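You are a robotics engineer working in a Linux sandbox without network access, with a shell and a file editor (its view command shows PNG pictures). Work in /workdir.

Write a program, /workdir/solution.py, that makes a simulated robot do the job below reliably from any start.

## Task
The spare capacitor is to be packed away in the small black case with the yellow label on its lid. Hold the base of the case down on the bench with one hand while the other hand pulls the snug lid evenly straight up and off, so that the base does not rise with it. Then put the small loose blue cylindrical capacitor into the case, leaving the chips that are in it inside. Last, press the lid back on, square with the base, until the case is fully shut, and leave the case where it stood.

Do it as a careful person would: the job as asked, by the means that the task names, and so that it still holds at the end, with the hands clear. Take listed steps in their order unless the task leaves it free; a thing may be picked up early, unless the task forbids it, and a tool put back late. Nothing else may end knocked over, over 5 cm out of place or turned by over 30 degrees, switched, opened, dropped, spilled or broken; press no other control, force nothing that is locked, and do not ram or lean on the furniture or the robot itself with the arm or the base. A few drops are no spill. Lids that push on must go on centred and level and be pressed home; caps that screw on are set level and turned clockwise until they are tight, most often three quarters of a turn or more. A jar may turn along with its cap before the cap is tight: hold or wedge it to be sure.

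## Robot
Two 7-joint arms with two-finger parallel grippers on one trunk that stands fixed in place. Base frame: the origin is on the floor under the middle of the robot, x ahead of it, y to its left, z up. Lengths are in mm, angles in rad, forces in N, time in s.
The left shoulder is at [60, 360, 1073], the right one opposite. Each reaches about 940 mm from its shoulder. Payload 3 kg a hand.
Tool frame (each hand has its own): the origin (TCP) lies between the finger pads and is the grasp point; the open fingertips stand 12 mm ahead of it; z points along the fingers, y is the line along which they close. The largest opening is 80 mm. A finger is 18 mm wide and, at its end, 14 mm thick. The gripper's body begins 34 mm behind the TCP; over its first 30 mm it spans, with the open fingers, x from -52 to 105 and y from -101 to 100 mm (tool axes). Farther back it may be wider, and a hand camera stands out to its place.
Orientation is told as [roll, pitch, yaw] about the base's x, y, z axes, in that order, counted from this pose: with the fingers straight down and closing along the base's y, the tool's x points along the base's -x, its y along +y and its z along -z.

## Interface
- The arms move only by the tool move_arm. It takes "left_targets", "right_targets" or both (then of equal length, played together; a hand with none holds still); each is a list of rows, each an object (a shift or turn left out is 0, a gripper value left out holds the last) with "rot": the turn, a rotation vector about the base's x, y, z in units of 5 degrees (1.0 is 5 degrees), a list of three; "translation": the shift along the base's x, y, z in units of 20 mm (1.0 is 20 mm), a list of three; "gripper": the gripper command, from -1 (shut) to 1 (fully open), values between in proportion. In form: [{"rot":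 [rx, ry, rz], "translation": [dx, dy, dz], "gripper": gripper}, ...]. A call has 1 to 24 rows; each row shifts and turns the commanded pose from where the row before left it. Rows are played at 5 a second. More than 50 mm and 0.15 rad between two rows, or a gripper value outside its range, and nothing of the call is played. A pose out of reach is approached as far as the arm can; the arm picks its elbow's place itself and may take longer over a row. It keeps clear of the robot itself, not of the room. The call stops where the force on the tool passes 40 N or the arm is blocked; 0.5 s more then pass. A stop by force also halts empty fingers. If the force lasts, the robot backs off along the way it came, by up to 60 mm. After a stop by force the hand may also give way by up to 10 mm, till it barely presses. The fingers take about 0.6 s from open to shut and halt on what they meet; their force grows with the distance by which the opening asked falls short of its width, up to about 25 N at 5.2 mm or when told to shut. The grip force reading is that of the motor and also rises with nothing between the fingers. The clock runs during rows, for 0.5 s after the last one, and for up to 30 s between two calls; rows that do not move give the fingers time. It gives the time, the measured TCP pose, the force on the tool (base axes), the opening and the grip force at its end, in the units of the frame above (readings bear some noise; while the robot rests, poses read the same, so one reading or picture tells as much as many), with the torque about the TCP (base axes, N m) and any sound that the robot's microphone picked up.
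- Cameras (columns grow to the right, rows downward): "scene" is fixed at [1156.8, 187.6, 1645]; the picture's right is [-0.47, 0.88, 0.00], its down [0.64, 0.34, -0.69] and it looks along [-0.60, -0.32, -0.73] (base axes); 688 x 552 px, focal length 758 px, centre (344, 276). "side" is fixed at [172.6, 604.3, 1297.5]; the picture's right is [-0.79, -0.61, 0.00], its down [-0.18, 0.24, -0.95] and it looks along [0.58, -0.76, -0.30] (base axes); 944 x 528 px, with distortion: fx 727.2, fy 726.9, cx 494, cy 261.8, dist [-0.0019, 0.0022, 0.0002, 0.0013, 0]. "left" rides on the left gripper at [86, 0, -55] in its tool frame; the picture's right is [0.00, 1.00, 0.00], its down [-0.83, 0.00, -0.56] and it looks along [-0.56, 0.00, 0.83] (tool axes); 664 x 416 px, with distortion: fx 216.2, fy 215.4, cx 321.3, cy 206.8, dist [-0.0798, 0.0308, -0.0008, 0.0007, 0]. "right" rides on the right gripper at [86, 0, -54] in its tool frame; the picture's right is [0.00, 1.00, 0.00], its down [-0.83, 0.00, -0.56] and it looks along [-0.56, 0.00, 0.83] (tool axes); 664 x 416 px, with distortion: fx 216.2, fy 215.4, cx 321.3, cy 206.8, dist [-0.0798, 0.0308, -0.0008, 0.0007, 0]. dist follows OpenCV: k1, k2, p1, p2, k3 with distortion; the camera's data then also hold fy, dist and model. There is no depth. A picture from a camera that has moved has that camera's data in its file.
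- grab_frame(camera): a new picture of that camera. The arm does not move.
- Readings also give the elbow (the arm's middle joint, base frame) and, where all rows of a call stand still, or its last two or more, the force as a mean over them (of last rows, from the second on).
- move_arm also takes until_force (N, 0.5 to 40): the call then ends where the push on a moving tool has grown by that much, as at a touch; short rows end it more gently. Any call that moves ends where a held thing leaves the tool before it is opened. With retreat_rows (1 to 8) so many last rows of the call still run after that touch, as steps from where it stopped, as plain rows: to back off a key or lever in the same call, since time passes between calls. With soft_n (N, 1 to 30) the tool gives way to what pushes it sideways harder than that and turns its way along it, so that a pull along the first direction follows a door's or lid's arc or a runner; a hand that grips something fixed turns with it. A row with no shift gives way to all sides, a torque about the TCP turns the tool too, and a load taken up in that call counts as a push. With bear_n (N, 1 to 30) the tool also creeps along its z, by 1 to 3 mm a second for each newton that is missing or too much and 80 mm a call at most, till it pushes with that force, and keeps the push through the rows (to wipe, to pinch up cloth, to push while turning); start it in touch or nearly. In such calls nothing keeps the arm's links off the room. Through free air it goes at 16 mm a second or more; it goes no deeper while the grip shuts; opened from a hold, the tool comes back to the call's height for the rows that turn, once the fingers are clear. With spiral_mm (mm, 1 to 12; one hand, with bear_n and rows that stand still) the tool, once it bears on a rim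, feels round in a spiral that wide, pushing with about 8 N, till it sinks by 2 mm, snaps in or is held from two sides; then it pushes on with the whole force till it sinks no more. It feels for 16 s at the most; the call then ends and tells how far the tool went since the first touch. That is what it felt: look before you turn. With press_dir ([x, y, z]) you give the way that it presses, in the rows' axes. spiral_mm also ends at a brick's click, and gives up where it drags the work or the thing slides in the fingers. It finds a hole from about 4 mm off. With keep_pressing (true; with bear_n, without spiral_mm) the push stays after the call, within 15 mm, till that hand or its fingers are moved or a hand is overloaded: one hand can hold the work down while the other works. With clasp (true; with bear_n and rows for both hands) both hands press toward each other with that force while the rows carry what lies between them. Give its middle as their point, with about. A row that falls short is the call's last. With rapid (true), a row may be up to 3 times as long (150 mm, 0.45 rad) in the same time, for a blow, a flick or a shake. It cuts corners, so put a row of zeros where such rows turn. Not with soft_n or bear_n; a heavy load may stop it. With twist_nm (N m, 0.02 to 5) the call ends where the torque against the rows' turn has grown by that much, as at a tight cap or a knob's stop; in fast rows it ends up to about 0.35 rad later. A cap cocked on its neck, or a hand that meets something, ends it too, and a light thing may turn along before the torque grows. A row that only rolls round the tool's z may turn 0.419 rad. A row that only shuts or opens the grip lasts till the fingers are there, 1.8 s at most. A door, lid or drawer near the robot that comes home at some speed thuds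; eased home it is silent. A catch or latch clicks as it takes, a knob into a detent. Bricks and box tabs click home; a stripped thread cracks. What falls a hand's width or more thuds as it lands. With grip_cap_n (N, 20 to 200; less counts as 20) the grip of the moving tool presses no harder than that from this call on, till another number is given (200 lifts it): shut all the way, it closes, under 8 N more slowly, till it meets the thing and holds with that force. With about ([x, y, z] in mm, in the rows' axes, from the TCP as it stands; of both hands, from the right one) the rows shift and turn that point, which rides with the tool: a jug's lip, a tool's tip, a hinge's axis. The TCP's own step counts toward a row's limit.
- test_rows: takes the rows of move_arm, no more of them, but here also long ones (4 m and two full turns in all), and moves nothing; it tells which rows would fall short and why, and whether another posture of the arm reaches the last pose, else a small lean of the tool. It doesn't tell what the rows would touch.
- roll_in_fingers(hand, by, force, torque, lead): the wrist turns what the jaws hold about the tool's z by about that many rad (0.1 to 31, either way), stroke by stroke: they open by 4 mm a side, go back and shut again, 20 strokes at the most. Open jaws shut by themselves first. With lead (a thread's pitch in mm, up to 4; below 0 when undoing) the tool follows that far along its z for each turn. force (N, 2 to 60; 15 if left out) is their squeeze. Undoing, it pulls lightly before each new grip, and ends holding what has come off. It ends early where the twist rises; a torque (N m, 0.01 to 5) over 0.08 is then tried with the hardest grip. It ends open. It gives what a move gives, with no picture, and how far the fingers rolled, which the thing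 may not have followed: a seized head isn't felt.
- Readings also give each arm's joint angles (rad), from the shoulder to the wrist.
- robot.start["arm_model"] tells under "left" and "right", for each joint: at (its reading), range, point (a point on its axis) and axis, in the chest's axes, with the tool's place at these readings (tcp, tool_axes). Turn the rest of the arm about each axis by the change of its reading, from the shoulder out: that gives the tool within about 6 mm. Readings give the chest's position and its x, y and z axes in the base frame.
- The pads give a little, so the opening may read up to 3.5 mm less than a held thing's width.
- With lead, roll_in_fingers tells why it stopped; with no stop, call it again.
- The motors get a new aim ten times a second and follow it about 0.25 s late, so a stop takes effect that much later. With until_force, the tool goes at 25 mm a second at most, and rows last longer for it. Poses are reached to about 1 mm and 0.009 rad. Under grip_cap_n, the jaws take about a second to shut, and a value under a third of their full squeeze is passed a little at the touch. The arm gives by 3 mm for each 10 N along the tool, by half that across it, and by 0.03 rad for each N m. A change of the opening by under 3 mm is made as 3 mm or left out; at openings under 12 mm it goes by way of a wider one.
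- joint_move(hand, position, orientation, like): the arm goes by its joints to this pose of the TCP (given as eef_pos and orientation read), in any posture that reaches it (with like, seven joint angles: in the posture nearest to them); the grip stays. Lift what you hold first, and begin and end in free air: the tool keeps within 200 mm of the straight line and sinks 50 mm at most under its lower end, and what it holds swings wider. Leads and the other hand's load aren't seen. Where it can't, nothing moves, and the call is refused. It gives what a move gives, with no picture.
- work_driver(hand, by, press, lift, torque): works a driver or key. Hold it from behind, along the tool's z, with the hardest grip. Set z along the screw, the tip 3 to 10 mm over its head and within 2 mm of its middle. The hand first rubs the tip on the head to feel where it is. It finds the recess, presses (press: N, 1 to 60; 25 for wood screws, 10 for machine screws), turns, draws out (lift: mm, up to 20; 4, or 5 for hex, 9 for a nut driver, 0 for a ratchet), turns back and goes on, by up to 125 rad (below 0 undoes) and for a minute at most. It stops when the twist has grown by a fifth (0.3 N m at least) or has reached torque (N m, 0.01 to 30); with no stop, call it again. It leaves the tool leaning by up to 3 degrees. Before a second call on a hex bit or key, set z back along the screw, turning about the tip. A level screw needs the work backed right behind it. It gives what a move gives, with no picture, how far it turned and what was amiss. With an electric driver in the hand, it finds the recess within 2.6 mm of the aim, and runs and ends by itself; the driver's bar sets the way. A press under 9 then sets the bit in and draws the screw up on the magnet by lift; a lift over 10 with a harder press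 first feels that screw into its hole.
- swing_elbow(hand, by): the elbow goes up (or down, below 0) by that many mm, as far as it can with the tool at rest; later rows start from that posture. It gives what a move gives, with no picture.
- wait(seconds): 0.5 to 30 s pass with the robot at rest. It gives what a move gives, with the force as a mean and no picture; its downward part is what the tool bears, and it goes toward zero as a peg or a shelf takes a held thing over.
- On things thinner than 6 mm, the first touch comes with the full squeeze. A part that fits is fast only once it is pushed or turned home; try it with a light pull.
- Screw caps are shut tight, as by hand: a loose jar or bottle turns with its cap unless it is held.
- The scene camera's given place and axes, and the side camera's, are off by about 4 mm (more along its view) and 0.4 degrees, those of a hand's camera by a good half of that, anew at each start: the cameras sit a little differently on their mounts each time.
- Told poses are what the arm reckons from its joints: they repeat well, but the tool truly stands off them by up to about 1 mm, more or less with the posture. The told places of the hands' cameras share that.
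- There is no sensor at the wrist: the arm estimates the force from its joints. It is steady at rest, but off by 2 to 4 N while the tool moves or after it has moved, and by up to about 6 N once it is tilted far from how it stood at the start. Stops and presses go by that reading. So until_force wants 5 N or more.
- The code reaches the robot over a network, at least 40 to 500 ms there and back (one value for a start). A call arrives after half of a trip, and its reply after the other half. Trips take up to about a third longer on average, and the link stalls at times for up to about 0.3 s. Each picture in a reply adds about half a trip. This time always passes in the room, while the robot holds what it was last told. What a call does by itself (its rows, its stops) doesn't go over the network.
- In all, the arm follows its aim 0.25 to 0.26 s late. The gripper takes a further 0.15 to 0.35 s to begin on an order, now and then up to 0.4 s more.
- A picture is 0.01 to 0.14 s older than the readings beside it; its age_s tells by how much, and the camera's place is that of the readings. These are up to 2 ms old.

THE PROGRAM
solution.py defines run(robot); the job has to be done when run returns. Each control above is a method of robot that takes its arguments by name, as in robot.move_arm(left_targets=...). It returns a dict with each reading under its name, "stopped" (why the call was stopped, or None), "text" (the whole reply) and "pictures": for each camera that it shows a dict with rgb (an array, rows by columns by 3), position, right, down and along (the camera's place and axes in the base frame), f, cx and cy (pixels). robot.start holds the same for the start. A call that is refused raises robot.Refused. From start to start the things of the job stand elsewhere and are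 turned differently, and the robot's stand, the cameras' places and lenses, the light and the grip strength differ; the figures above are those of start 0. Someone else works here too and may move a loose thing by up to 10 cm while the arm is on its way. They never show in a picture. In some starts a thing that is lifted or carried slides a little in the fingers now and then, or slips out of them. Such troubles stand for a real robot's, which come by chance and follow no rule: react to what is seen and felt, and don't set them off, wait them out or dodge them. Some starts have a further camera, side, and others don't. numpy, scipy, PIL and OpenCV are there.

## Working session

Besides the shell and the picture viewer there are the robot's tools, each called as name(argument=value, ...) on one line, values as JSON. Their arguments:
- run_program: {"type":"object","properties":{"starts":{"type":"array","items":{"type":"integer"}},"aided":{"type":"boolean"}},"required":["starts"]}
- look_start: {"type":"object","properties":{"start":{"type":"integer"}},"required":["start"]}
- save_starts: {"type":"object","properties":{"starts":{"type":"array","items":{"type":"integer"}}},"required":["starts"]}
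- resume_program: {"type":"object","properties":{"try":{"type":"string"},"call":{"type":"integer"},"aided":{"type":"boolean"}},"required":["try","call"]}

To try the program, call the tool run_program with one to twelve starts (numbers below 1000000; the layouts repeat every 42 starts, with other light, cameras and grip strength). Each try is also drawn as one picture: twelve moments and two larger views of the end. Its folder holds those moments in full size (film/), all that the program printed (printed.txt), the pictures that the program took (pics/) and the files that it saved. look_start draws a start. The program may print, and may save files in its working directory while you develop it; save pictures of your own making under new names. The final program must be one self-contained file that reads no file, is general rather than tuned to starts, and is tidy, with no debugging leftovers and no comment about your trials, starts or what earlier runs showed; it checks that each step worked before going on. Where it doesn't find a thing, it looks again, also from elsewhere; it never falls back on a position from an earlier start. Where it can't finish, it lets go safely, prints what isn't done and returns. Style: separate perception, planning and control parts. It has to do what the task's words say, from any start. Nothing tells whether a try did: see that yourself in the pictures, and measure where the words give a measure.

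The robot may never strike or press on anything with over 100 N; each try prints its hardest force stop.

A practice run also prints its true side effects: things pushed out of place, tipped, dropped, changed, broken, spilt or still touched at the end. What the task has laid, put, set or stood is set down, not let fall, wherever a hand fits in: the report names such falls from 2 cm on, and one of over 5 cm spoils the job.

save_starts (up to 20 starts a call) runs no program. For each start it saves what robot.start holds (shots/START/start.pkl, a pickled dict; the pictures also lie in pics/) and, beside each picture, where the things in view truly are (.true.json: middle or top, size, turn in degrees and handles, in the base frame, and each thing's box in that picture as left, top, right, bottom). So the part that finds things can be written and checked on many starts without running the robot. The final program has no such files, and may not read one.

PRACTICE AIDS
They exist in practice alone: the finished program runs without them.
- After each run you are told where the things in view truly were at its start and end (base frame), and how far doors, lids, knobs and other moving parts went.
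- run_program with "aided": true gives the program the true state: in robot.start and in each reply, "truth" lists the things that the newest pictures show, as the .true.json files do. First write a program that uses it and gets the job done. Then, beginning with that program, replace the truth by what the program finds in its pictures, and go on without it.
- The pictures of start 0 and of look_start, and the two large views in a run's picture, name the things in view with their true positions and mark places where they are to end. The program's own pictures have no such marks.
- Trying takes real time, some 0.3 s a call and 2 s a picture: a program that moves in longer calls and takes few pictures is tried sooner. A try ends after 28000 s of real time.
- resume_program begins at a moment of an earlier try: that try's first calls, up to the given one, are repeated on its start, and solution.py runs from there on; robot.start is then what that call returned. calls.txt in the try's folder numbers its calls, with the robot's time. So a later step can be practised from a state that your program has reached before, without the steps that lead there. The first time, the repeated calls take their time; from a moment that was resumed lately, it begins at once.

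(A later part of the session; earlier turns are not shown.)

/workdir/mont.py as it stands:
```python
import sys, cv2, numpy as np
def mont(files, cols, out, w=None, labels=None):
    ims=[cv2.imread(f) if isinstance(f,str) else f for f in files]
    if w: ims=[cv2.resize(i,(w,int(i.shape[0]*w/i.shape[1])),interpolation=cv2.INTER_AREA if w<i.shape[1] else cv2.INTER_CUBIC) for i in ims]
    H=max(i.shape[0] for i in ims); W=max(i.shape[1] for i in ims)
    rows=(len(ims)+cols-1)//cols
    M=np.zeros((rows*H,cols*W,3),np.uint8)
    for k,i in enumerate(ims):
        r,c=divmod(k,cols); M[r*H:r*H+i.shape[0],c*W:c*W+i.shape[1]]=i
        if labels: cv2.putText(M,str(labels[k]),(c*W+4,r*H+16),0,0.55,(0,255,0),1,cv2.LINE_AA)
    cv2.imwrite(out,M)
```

View /workdir/v/scene_a.png

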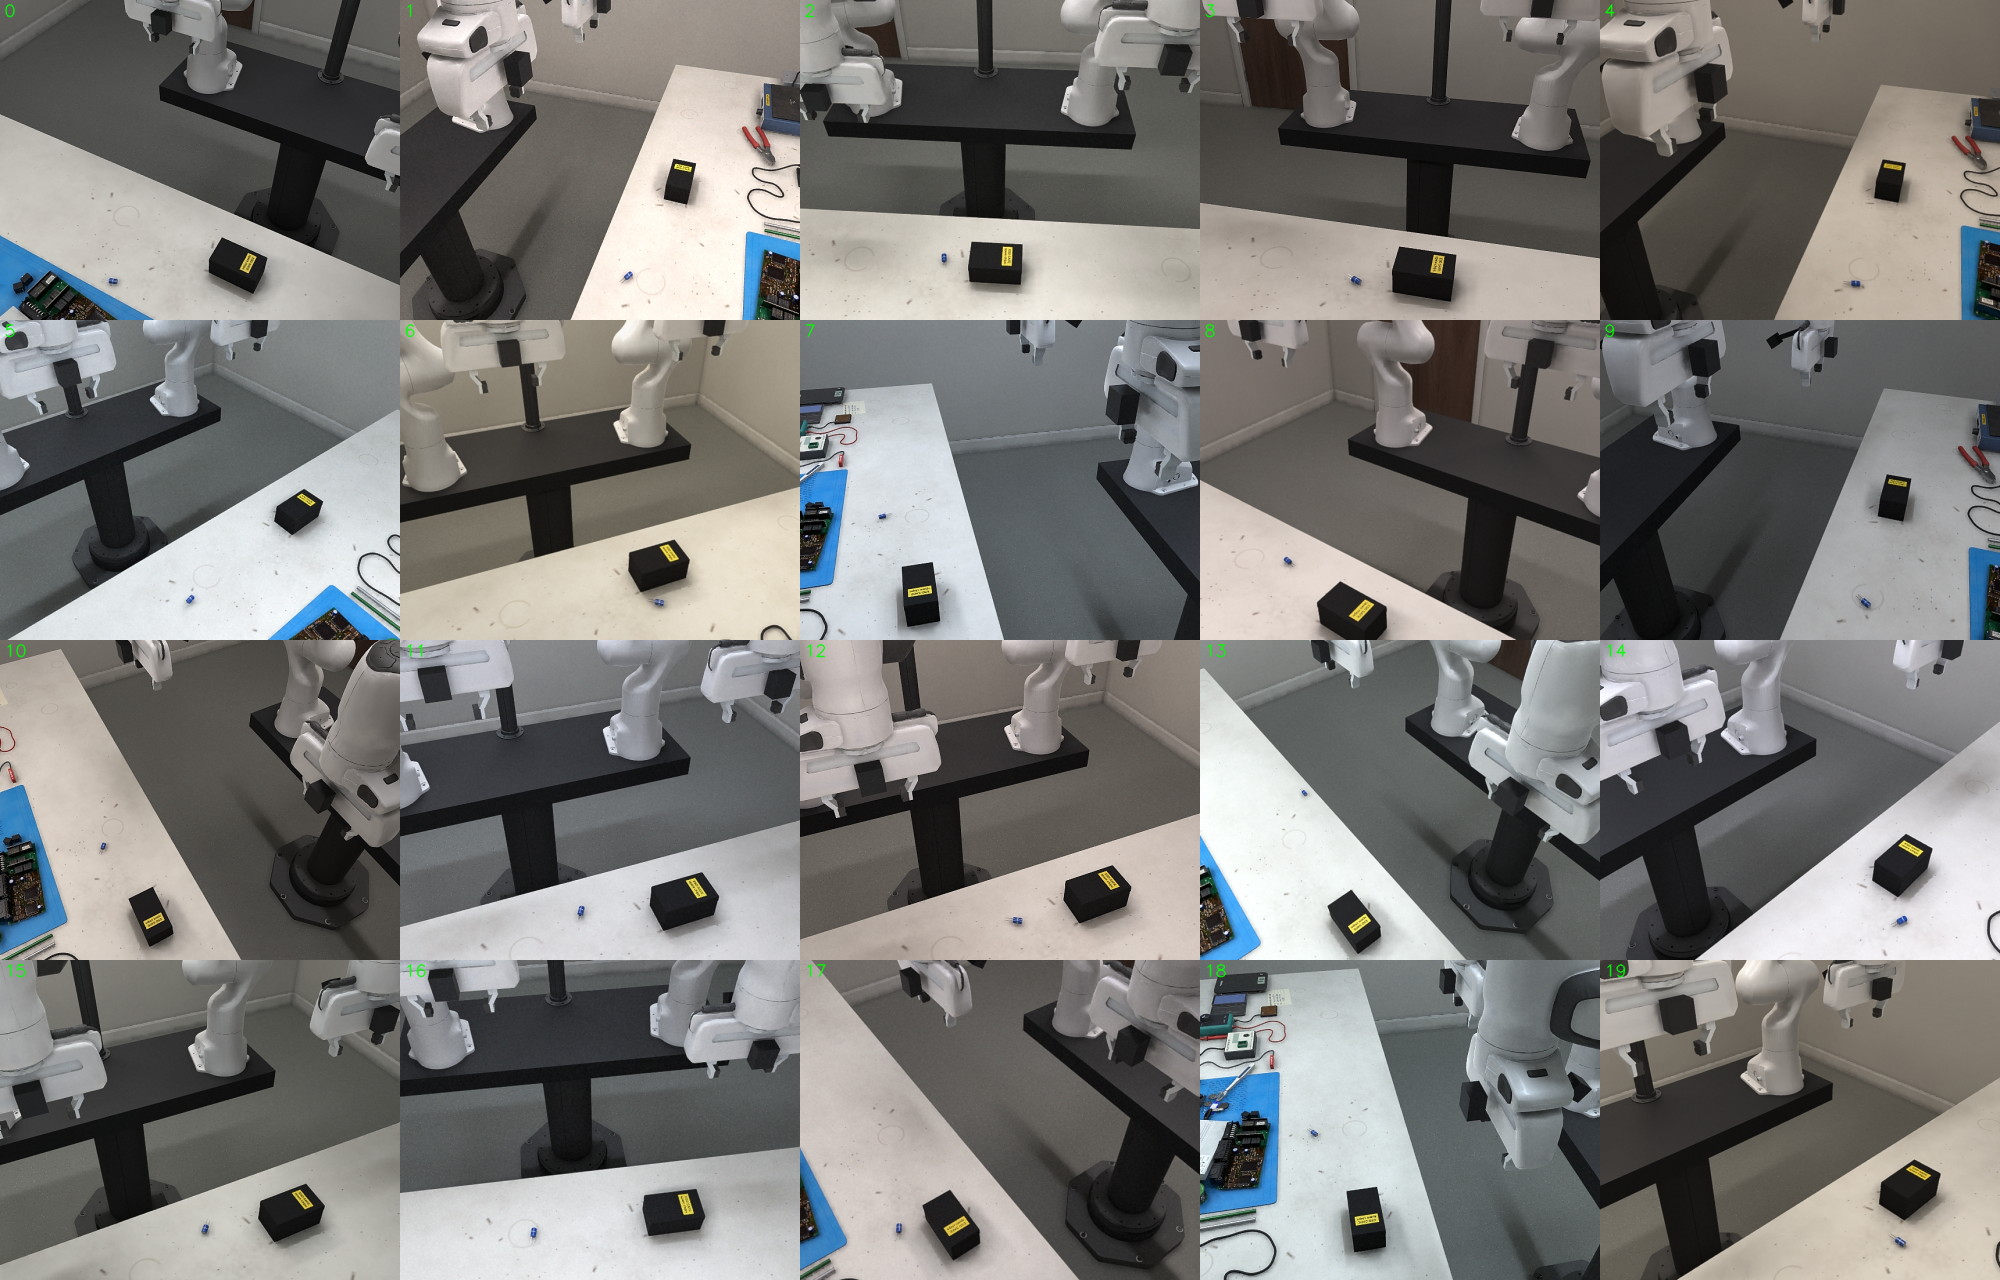

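View /workdir/v/scene_b.png

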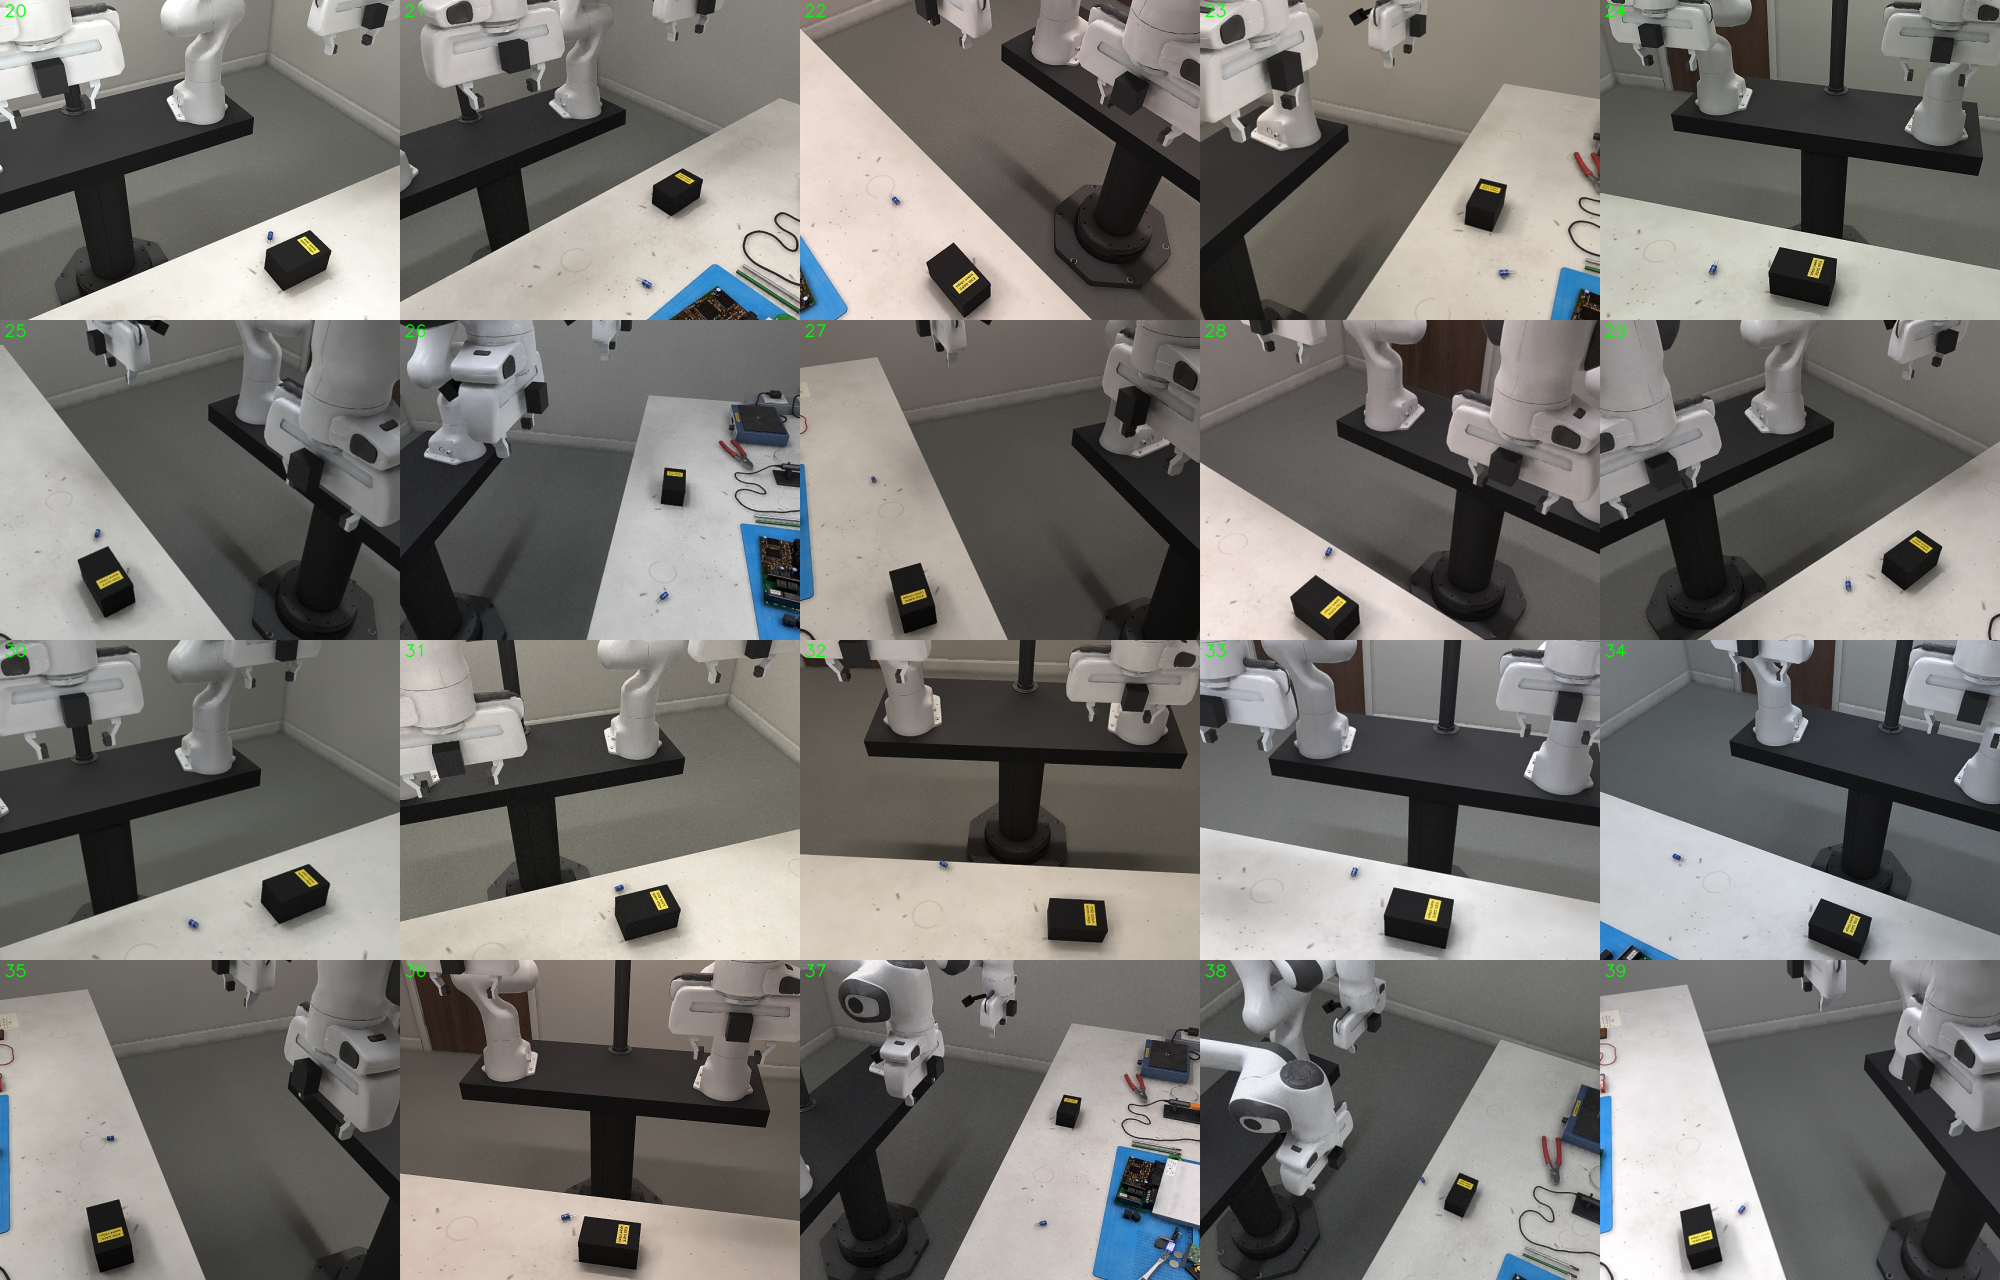

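```bash
cd /workdir; python3 -c "
from mont import *
import json
ims=[];lab=[]
for cam in ['scene','side']:
  for s in [0,3,6,13,20,24,31,39]:
    t=json.load(open(f'shots/{s}/pics/000_{cam}.true.json'))['things']
    T={x['name']:x for x in t}
    im=cv2.imread(f'shots/{s}/pics/000_{cam}.png')
    if 'box' not in T.get('black chip case',{}): continue
    b=T['black chip case']['box']; cx=(b[0]+b[2])//2; cy=(b[1]+b[3])//2-20
    im=cv2.copyMakeBorder(im,100,100,100,100,0)
    c=im[cy+100-70:cy+100+70,cx+100-80:cx+100+80]
    c=(255*(c/255.)**0.5).astype(np.uint8)
    ims.append(c);lab.append(f'{cam}{s}')
mont(ims,4,'v/case.png',480,lab)
ims=[];lab=[]
for s in range(40):
    cam='scene'
    t=json.load(open(f'shots/{s}/pics/000_{cam}.true.json'))['things']
    T={x['name']:x for x in t}
    im=cv2.imread(f'shots/{s}/pics/000_{cam}.png')
    b=T['spare capacitor']['box']; cx=(b[0]+b[2])//2; cy=(b[1]+b[3])//2
    im=cv2.copyMakeBorder(im,100,100,100,100,0)
    c=im[cy+100-22:cy+100+22,cx+100-22:cx+100+22]
    ims.append(c);lab.append(f'{s}')
mont(ims,10,'v/cap.png',176,lab)
"
```

```text
(no output)
```

View /workdir/v/case.png

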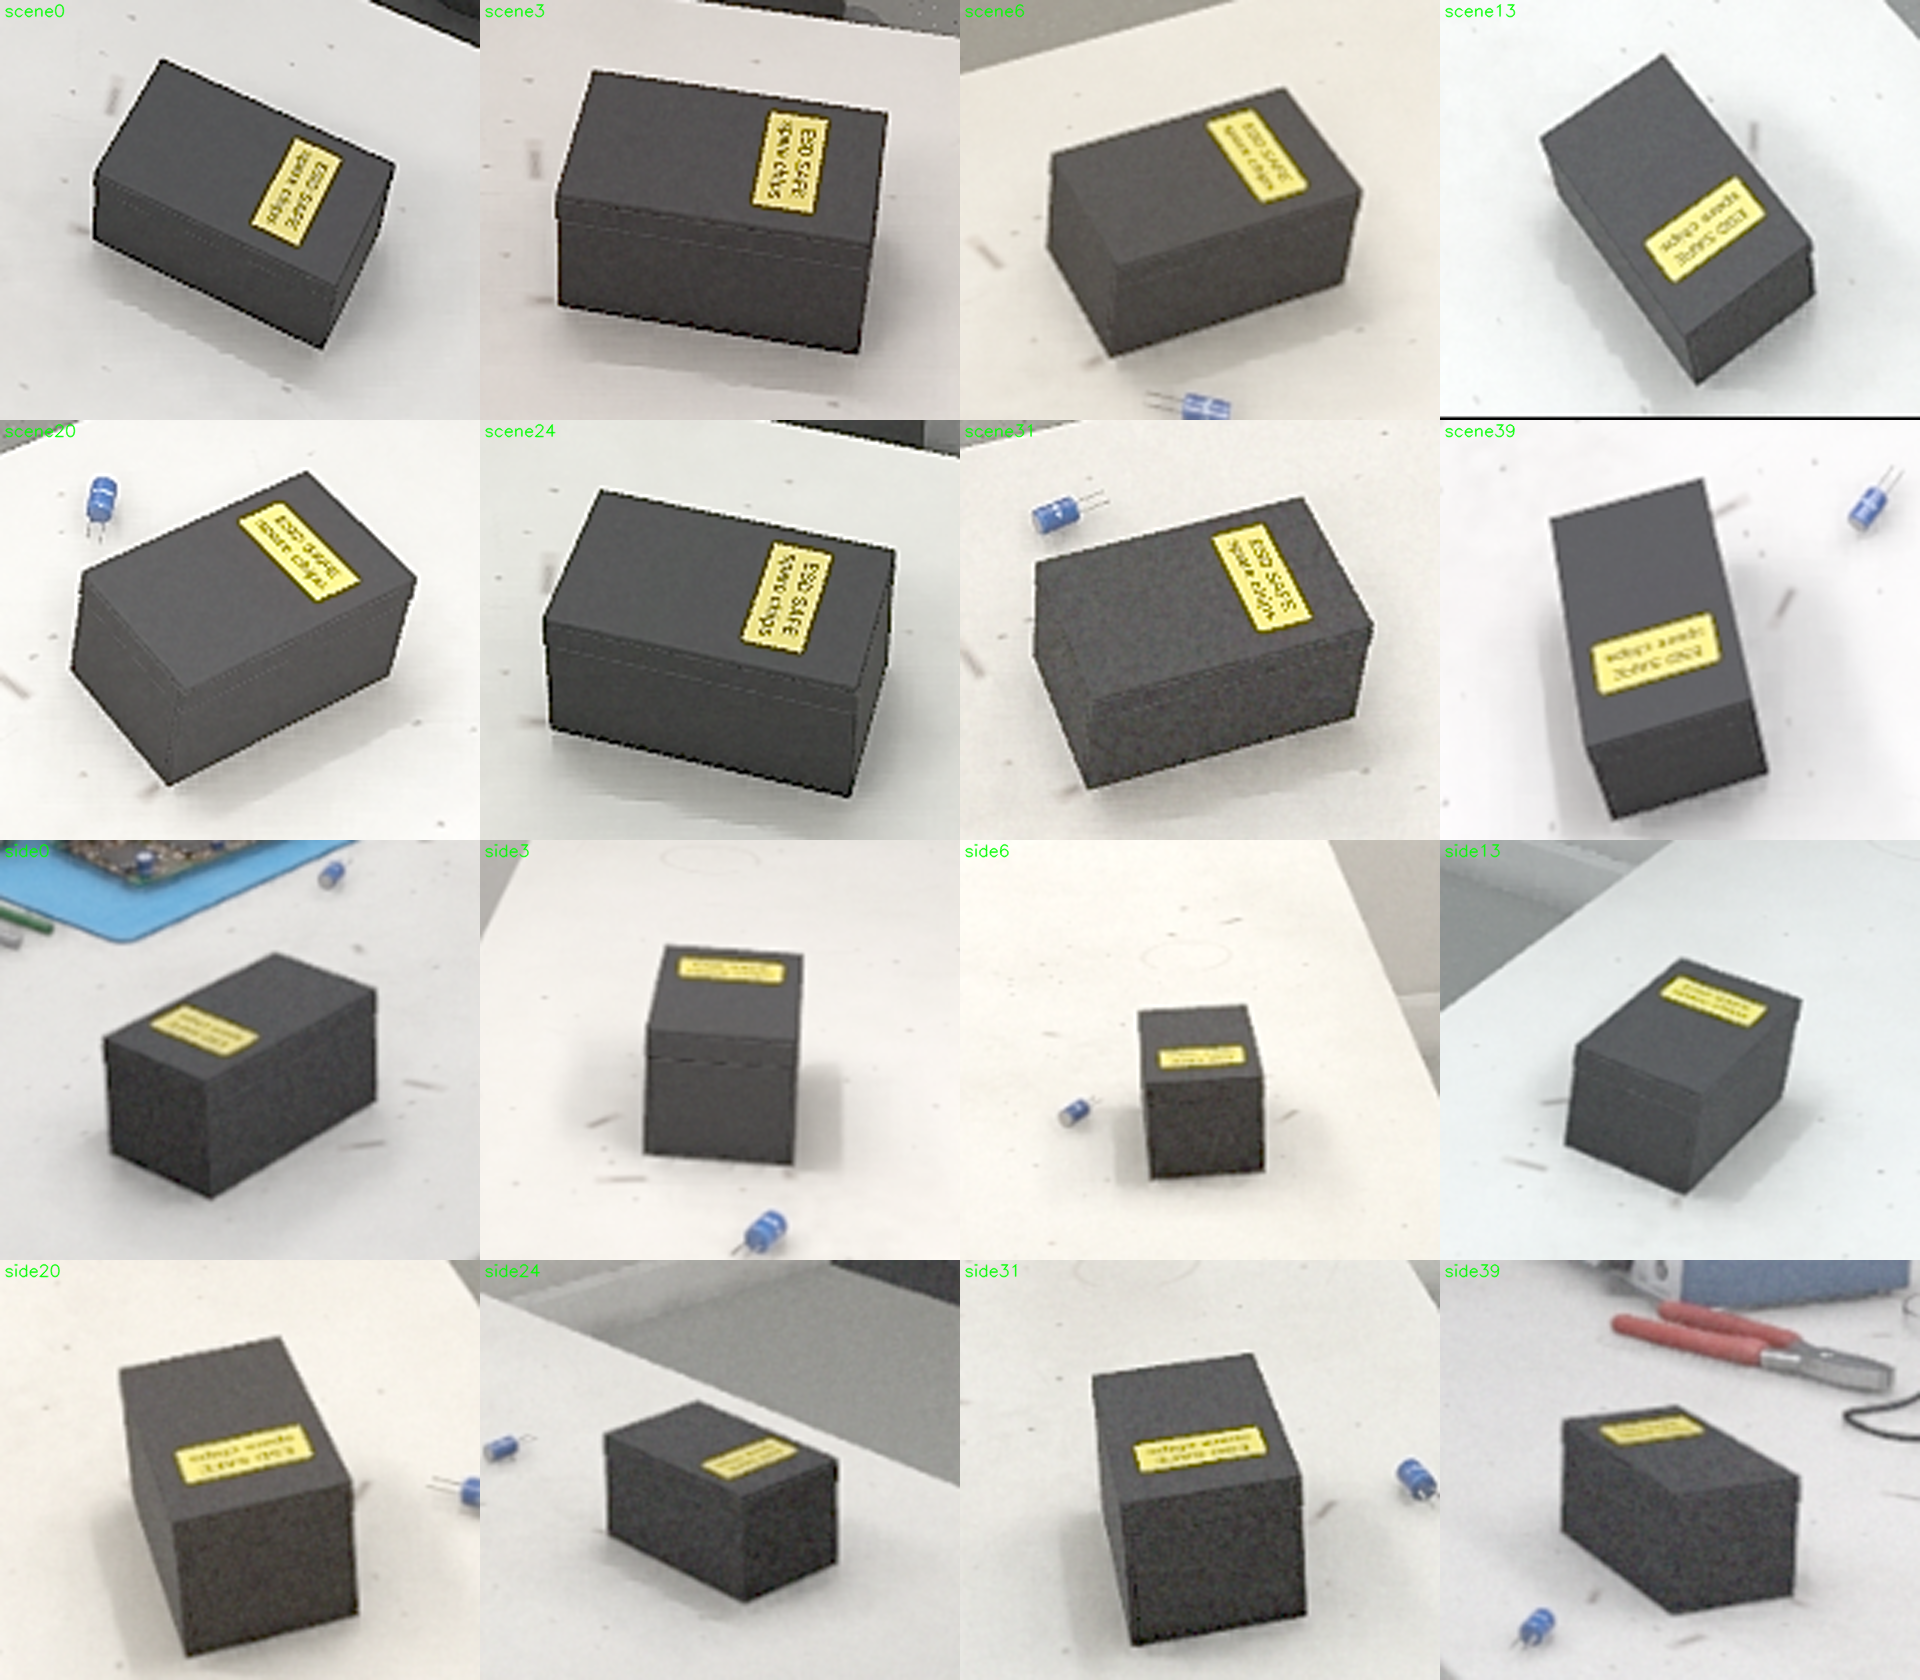

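View /workdir/v/cap.png

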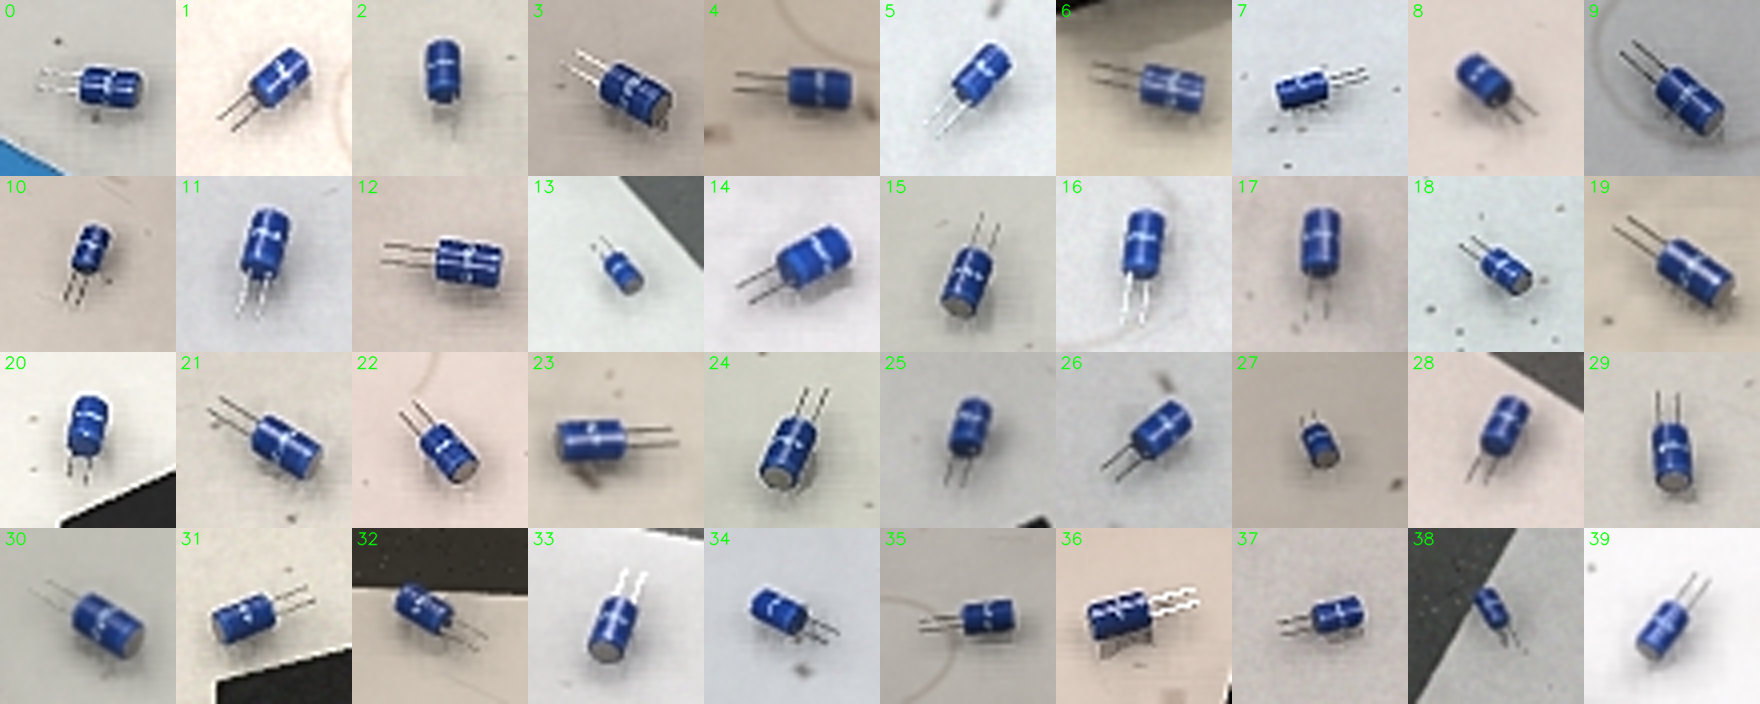

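```bash
cd /workdir; cat > geo.py <<'E'
import pickle, numpy as np, cv2
from scipy.spatial.transform import Rotation as Rot
R0=np.diag([-1.,1,-1])
def toolR(o): return Rot.from_euler('xyz',o).as_matrix()@R0
def proj(p,P):
    d=np.atleast_2d(P)-p['position']; z=d@p['along']; x=d@p['right']/z; y=d@p['down']/z
    if 'dist' in p:
        k1,k2,p1,p2,k3=p['dist']; r=x*x+y*y; g=1+k1*r+k2*r*r+k3*r**3
        x,y=x*g+2*p1*x*y+p2*(r+2*x*x), y*g+p1*(r+2*y*y)+2*p2*x*y
    return np.stack([p['cx']+p['f']*x,p['cy']+p.get('fy',p['f'])*y],1)
def load(s): return pickle.load(open(f'shots/{s}/start.pkl','rb'))
E
python3 -c "
from geo import *
from mont import *
out=[]
for s in range(40):
    d=load(s)
    for c in ['scene','side']:
        p=d['pictures'][c]
        for h in ['left','right']:
            t=np.array(d[h+'_eef_pos']); v=t+[-30,0,50]-p['position']; n=np.linalg.norm(v)
            uv=proj(p,np.array([t,t+[-110,0,60],t+[60,0,140]])); H,W=p['rgb'].shape[:2]
            if (uv>0).all() and (uv[:,0]<W).all() and (uv[:,1]<H).all(): out.append((abs(v[1])/n,n,s,c,h))
out.sort(reverse=True)
print(out[:12])
ims=[]
for _,n,s,c,h in out[:6]:
    d=load(s); p=d['pictures'][c]; t=np.array(d[h+'_eef_pos']); R=toolR(d[h+'_orientation'])
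    X,Z=np.meshgrid(np.arange(-90,130,1/3),np.arange(-190,30,1/3))
    P=t+X.reshape(-1,1)*R[:,0]+Z.reshape(-1,1)*R[:,2]
    uv=proj(p,P).astype(np.float32).reshape(X.shape+(2,))
    im=cv2.remap(p['rgb'][...,::-1],uv[...,0],uv[...,1],cv2.INTER_CUBIC)
    im=(255*(im/255.)**0.6).astype(np.uint8)
    for x in range(-80,130,20):
        cv2.line(im,((x+90)*3,0),((x+90)*3,660),(0,0,255) if x==0 else (0,200,0),1); cv2.putText(im,str(x),((x+90)*3,655),0,0.4,(0,255,255))
    for z in range(-180,30,20):
        cv2.line(im,(0,(z+190)*3),(660,(z+190)*3),(0,0,255) if z==0 else (0,200,0),1); cv2.putText(im,str(z),(0,(z+190)*3),0,0.4,(0,255,255))
    ims.append(im)
mont(ims,3,'v/grip.png')
"
```

```text
[(np.float64(0.9786776501383846), np.float64(828.362637979285), 22, 'side', 'right'), (np.float64(0.9756786306801999), np.float64(973.4762760334737), 31, 'side', 'right'), (np.float64(0.9748617242351968), np.float64(1194.5283839239653), 1, 'side', 'left'), (np.float64(0.9675948331892523), np.float64(1327.6218060878634), 5, 'side', 'right'), (np.float64(0.9653541520378519), np.float64(1278.7017048553585), 6, 'side', 'right'), (np.float64(0.9635668656950206), np.float64(973.0513090274324), 11, 'side', 'left'), (np.float64(0.9545917986528561), np.float64(988.3805845927975), 12, 'side', 'right'), (np.float64(0.948463664426764), np.float64(820.2739115685687), 1, 'side', 'right'), (np.float64(0.9430487564806539), np.float64(883.4113764266339), 0, 'side', 'right'), (np.float64(0.9363062769769878), np.float64(1205.0544012616194), 32, 'side', 'left'), (np.float64(0.9246572483146054), np.float64(910.0669480867879), 6, 'side', 'left'), (np.float64(0.9156195509999188), np.float64(824.3598546751291), 33, 'side', 'left')]
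```

View /workdir/v/grip.png

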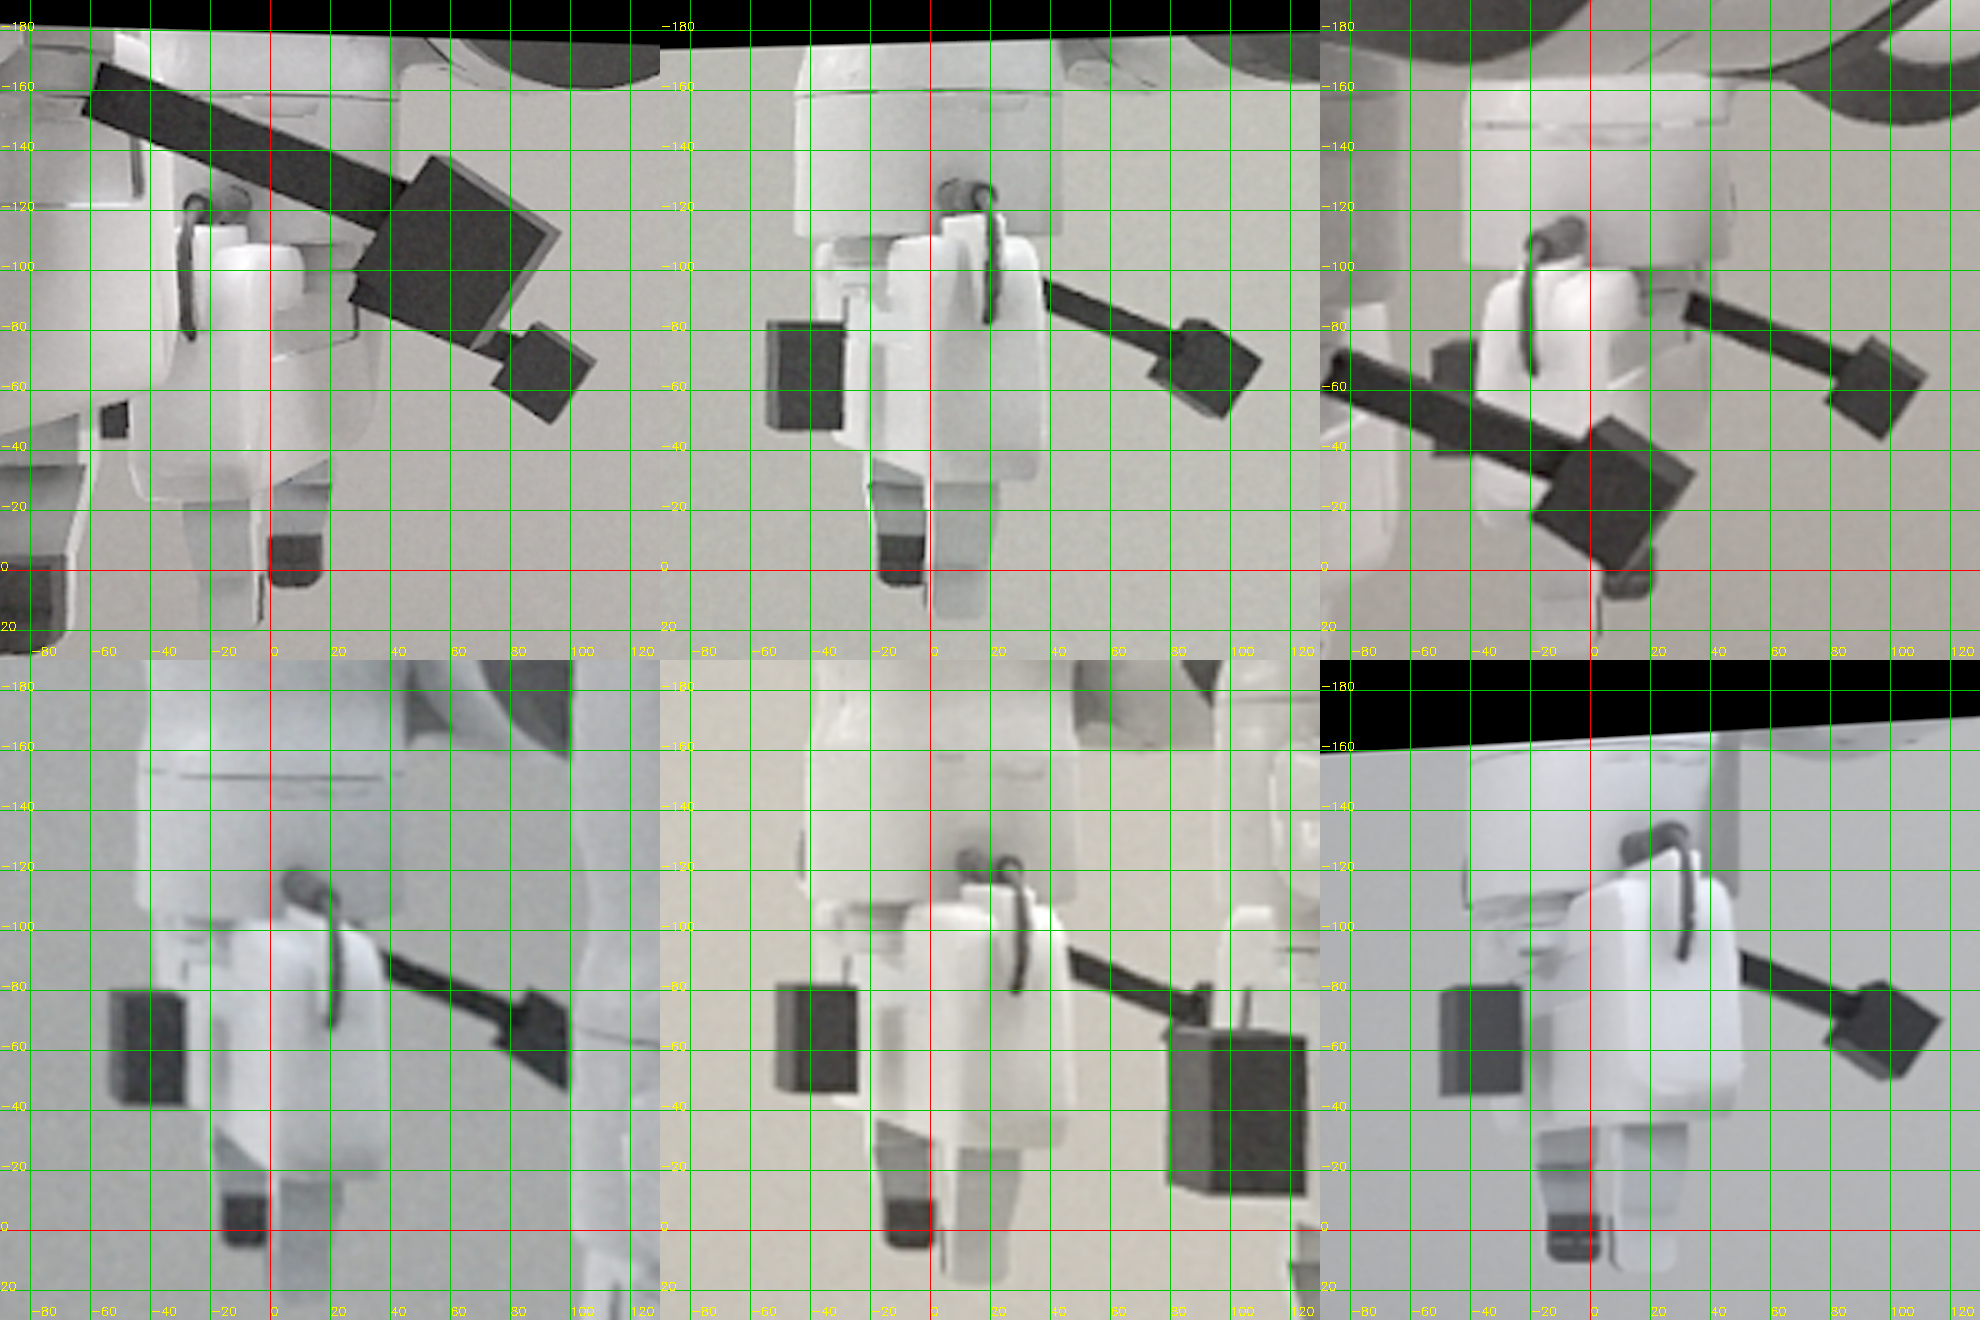

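```bash
cd /workdir; cat > fit2d.py <<'E'
import numpy as np, itertools
polys={'finger':[(-9,12),(9,12),(11,-34),(-11,-34)],'body':[(-20,-34),(20,-34),(31,-105),(-31,-105)],'block':[(-52,-45),(-22,-45),(-22,-81),(-52,-81)],
'cam':[(97,-49),(110,-68),(89,-82),(76,-62)],'stick':[(30,-88),(82,-68),(82,-76),(30,-97)],'flange':[(-45,-105),(45,-105),(45,-260),(-45,-260)]}
def dense(P):
    P=np.array(P,float); return np.concatenate([np.linspace(P[i],P[(i+1)%len(P)],25) for i in range(len(P))])
def hand(tcp,a,side,camup):
    a=np.radians(a); z=np.array([-side*np.cos(a),-np.sin(a)]); x=np.array([-side*np.sin(a),np.cos(a)])*(1 if camup else -1)
    return {k:tcp+dense(v)[:,:1]*x+dense(v)[:,1:]*z for k,v in polys.items()}
def dist(A,B): return np.sqrt(((A[:,None]-B[None])**2).sum(2).min())
case=dense([(-49.5,850),(49.5,850),(49.5,902),(-49.5,902)])
if __name__=='__main__':
  for ru,ar,lu,al in itertools.product([1,0],[35,40,45,55,60,65,70],[0],[45,50,55,60,70,90]):
    if (ru and ar>50) or (not ru and ar<50): continue
    r=np.radians(ar); l=np.radians(al)
    tr=np.array([-49+13,868.])-3*np.array([np.cos(r),-np.sin(r)])
    zl=891.5+12*np.sin(l)+9*np.cos(l)
    tl=np.array([12*np.cos(l)-4*np.sin(l)*(al<80),zl])
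    H=hand(tr,ar,-1,ru); A=np.concatenate([v for k,v in H.items()])
    d=[]
    for up in (0,15):
        L=hand(tl+[0,up],al,1,lu); B=np.concatenate(list(L.values())); d.append(dist(A,B))
    L=hand(tl,al,1,lu)
    nb=lambda H:np.concatenate([v for k,v in H.items() if k!='finger'])
    print('Rup',ru,ar,'L',al,'gap %.0f %.0f'%tuple(d),'lowR %.0f lowL %.0f'%(nb(H)[:,1].min(),nb(L)[:,1].min()),'caseR %.0f caseL %.0f'%(dist(nb(H),case),dist(nb(L),case)))
E
python3 fit2d.py
python3 - <<'E'
import numpy as np
def wd(t,z,sh):
    P=t-207*z-sh; a=P@z; return np.hypot(a,np.sqrt(P@P-a*a)-88)
for cx in (729,779,829):
  for cy in (49,99,149):
    s=f'{cx},{cy} R:'
    for a in (40,45,55,60,65):
        r=np.radians(a); s+=' %d'%wd(np.array([cx,cy-38,870.]),np.array([0,np.cos(r),-np.sin(r)]),np.array([60,-360,1073]))
    s+='  L:'
    for a in (50,60,70,90):
        r=np.radians(a); s+=' %d'%wd(np.array([cx,cy+3,905.]),np.array([0,-np.cos(r),-np.sin(r)]),np.array([60,360,1073]))
    print(s)
E
```

```text
Rup 1 35 L 45 gap 24 27 lowR 853 lowL 872 caseR 6 caseL 14
Rup 1 35 L 50 gap 17 20 lowR 853 lowL 882 caseR 6 caseL 18
Rup 1 35 L 55 gap 11 13 lowR 853 lowL 891 caseR 6 caseL 21
Rup 1 35 L 60 gap 6 6 lowR 853 lowL 900 caseR 6 caseL 24
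Rup 1 35 L 70 gap 0 0 lowR 853 lowL 919 caseR 6 caseL 29
Rup 1 35 L 90 gap 0 0 lowR 853 lowL 938 caseR 6 caseL 36
Rup 1 40 L 45 gap 14 17 lowR 859 lowL 872 caseR 5 caseL 14
Rup 1 40 L 50 gap 7 11 lowR 859 lowL 882 caseR 5 caseL 18
Rup 1 40 L 55 gap 2 4 lowR 859 lowL 891 caseR 5 caseL 21
Rup 1 40 L 60 gap 0 0 lowR 859 lowL 900 caseR 5 caseL 24
Rup 1 40 L 70 gap 0 0 lowR 859 lowL 919 caseR 5 caseL 29
Rup 1 40 L 90 gap 0 0 lowR 859 lowL 938 caseR 5 caseL 36
Rup 1 45 L 45 gap 5 8 lowR 865 lowL 872 caseR 3 caseL 14
Rup 1 45 L 50 gap 0 1 lowR 865 lowL 882 caseR 3 caseL 18
Rup 1 45 L 55 gap 0 0 lowR 865 lowL 891 caseR 3 caseL 21
Rup 1 45 L 60 gap 0 0 lowR 865 lowL 900 caseR 3 caseL 24
Rup 1 45 L 70 gap 0 0 lowR 865 lowL 919 caseR 3 caseL 29
Rup 1 45 L 90 gap 0 0 lowR 865 lowL 938 caseR 3 caseL 36
Rup 0 55 L 45 gap 31 21 lowR 855 lowL 872 caseR 1 caseL 14
Rup 0 55 L 50 gap 29 20 lowR 855 lowL 882 caseR 1 caseL 18
Rup 0 55 L 55 gap 27 20 lowR 855 lowL 891 caseR 1 caseL 21
Rup 0 55 L 60 gap 20 19 lowR 855 lowL 900 caseR 1 caseL 24
Rup 0 55 L 70 gap 7 16 lowR 855 lowL 919 caseR 1 caseL 29
Rup 0 55 L 90 gap 0 0 lowR 855 lowL 938 caseR 1 caseL 36
Rup 0 60 L 45 gap 25 15 lowR 865 lowL 872 caseR 1 caseL 14
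Rup 0 60 L 50 gap 24 15 lowR 865 lowL 882 caseR 1 caseL 18
Rup 0 60 L 55 gap 20 14 lowR 865 lowL 891 caseR 1 caseL 21
Rup 0 60 L 60 gap 14 13 lowR 865 lowL 900 caseR 1 caseL 24
Rup 0 60 L 70 gap 0 10 lowR 865 lowL 919 caseR 1 caseL 29
Rup 0 60 L 90 gap 0 0 lowR 865 lowL 938 caseR 1 caseL 36
Rup 0 65 L 45 gap 20 10 lowR 874 lowL 872 caseR 1 caseL 14
Rup 0 65 L 50 gap 18 9 lowR 874 lowL 882 caseR 1 caseL 18
Rup 0 65 L 55 gap 13 8 lowR 874 lowL 891 caseR 1 caseL 21
Rup 0 65 L 60 gap 7 6 lowR 874 lowL 900 caseR 1 caseL 24
Rup 0 65 L 70 gap 0 3 lowR 874 lowL 919 caseR 1 caseL 29
Rup 0 65 L 90 gap 0 0 lowR 874 lowL 938 caseR 1 caseL 36
Rup 0 70 L 45 gap 14 4 lowR 884 lowL 872 caseR 1 caseL 14
Rup 0 70 L 50 gap 12 3 lowR 884 lowL 882 caseR 1 caseL 18
Rup 0 70 L 55 gap 8 2 lowR 884 lowL 891 caseR 1 caseL 21
Rup 0 70 L 60 gap 4 0 lowR 884 lowL 900 caseR 1 caseL 24
Rup 0 70 L 70 gap 0 0 lowR 884 lowL 919 caseR 1 caseL 29
Rup 0 70 L 90 gap 0 0 lowR 884 lowL 938 caseR 1 caseL 36
729,49 R: 621 624 630 635 640  L: 605 612 622 649
729,99 R: 639 642 650 655 661  L: 593 599 607 630
729,149 R: 661 664 673 679 685  L: 585 589 595 613
779,49 R: 668 670 677 681 686  L: 653 660 669 695
779,99 R: 685 688 695 700 706  L: 642 647 655 677
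779,149 R: 705 708 717 723 729  L: 635 638 644 661
829,49 R: 716 718 724 728 733  L: 701 708 717 741
829,99 R: 732 734 741 746 752  L: 691 696 704 724
829,149 R: 750 753 762 767 773  L: 684 688 693 709
```

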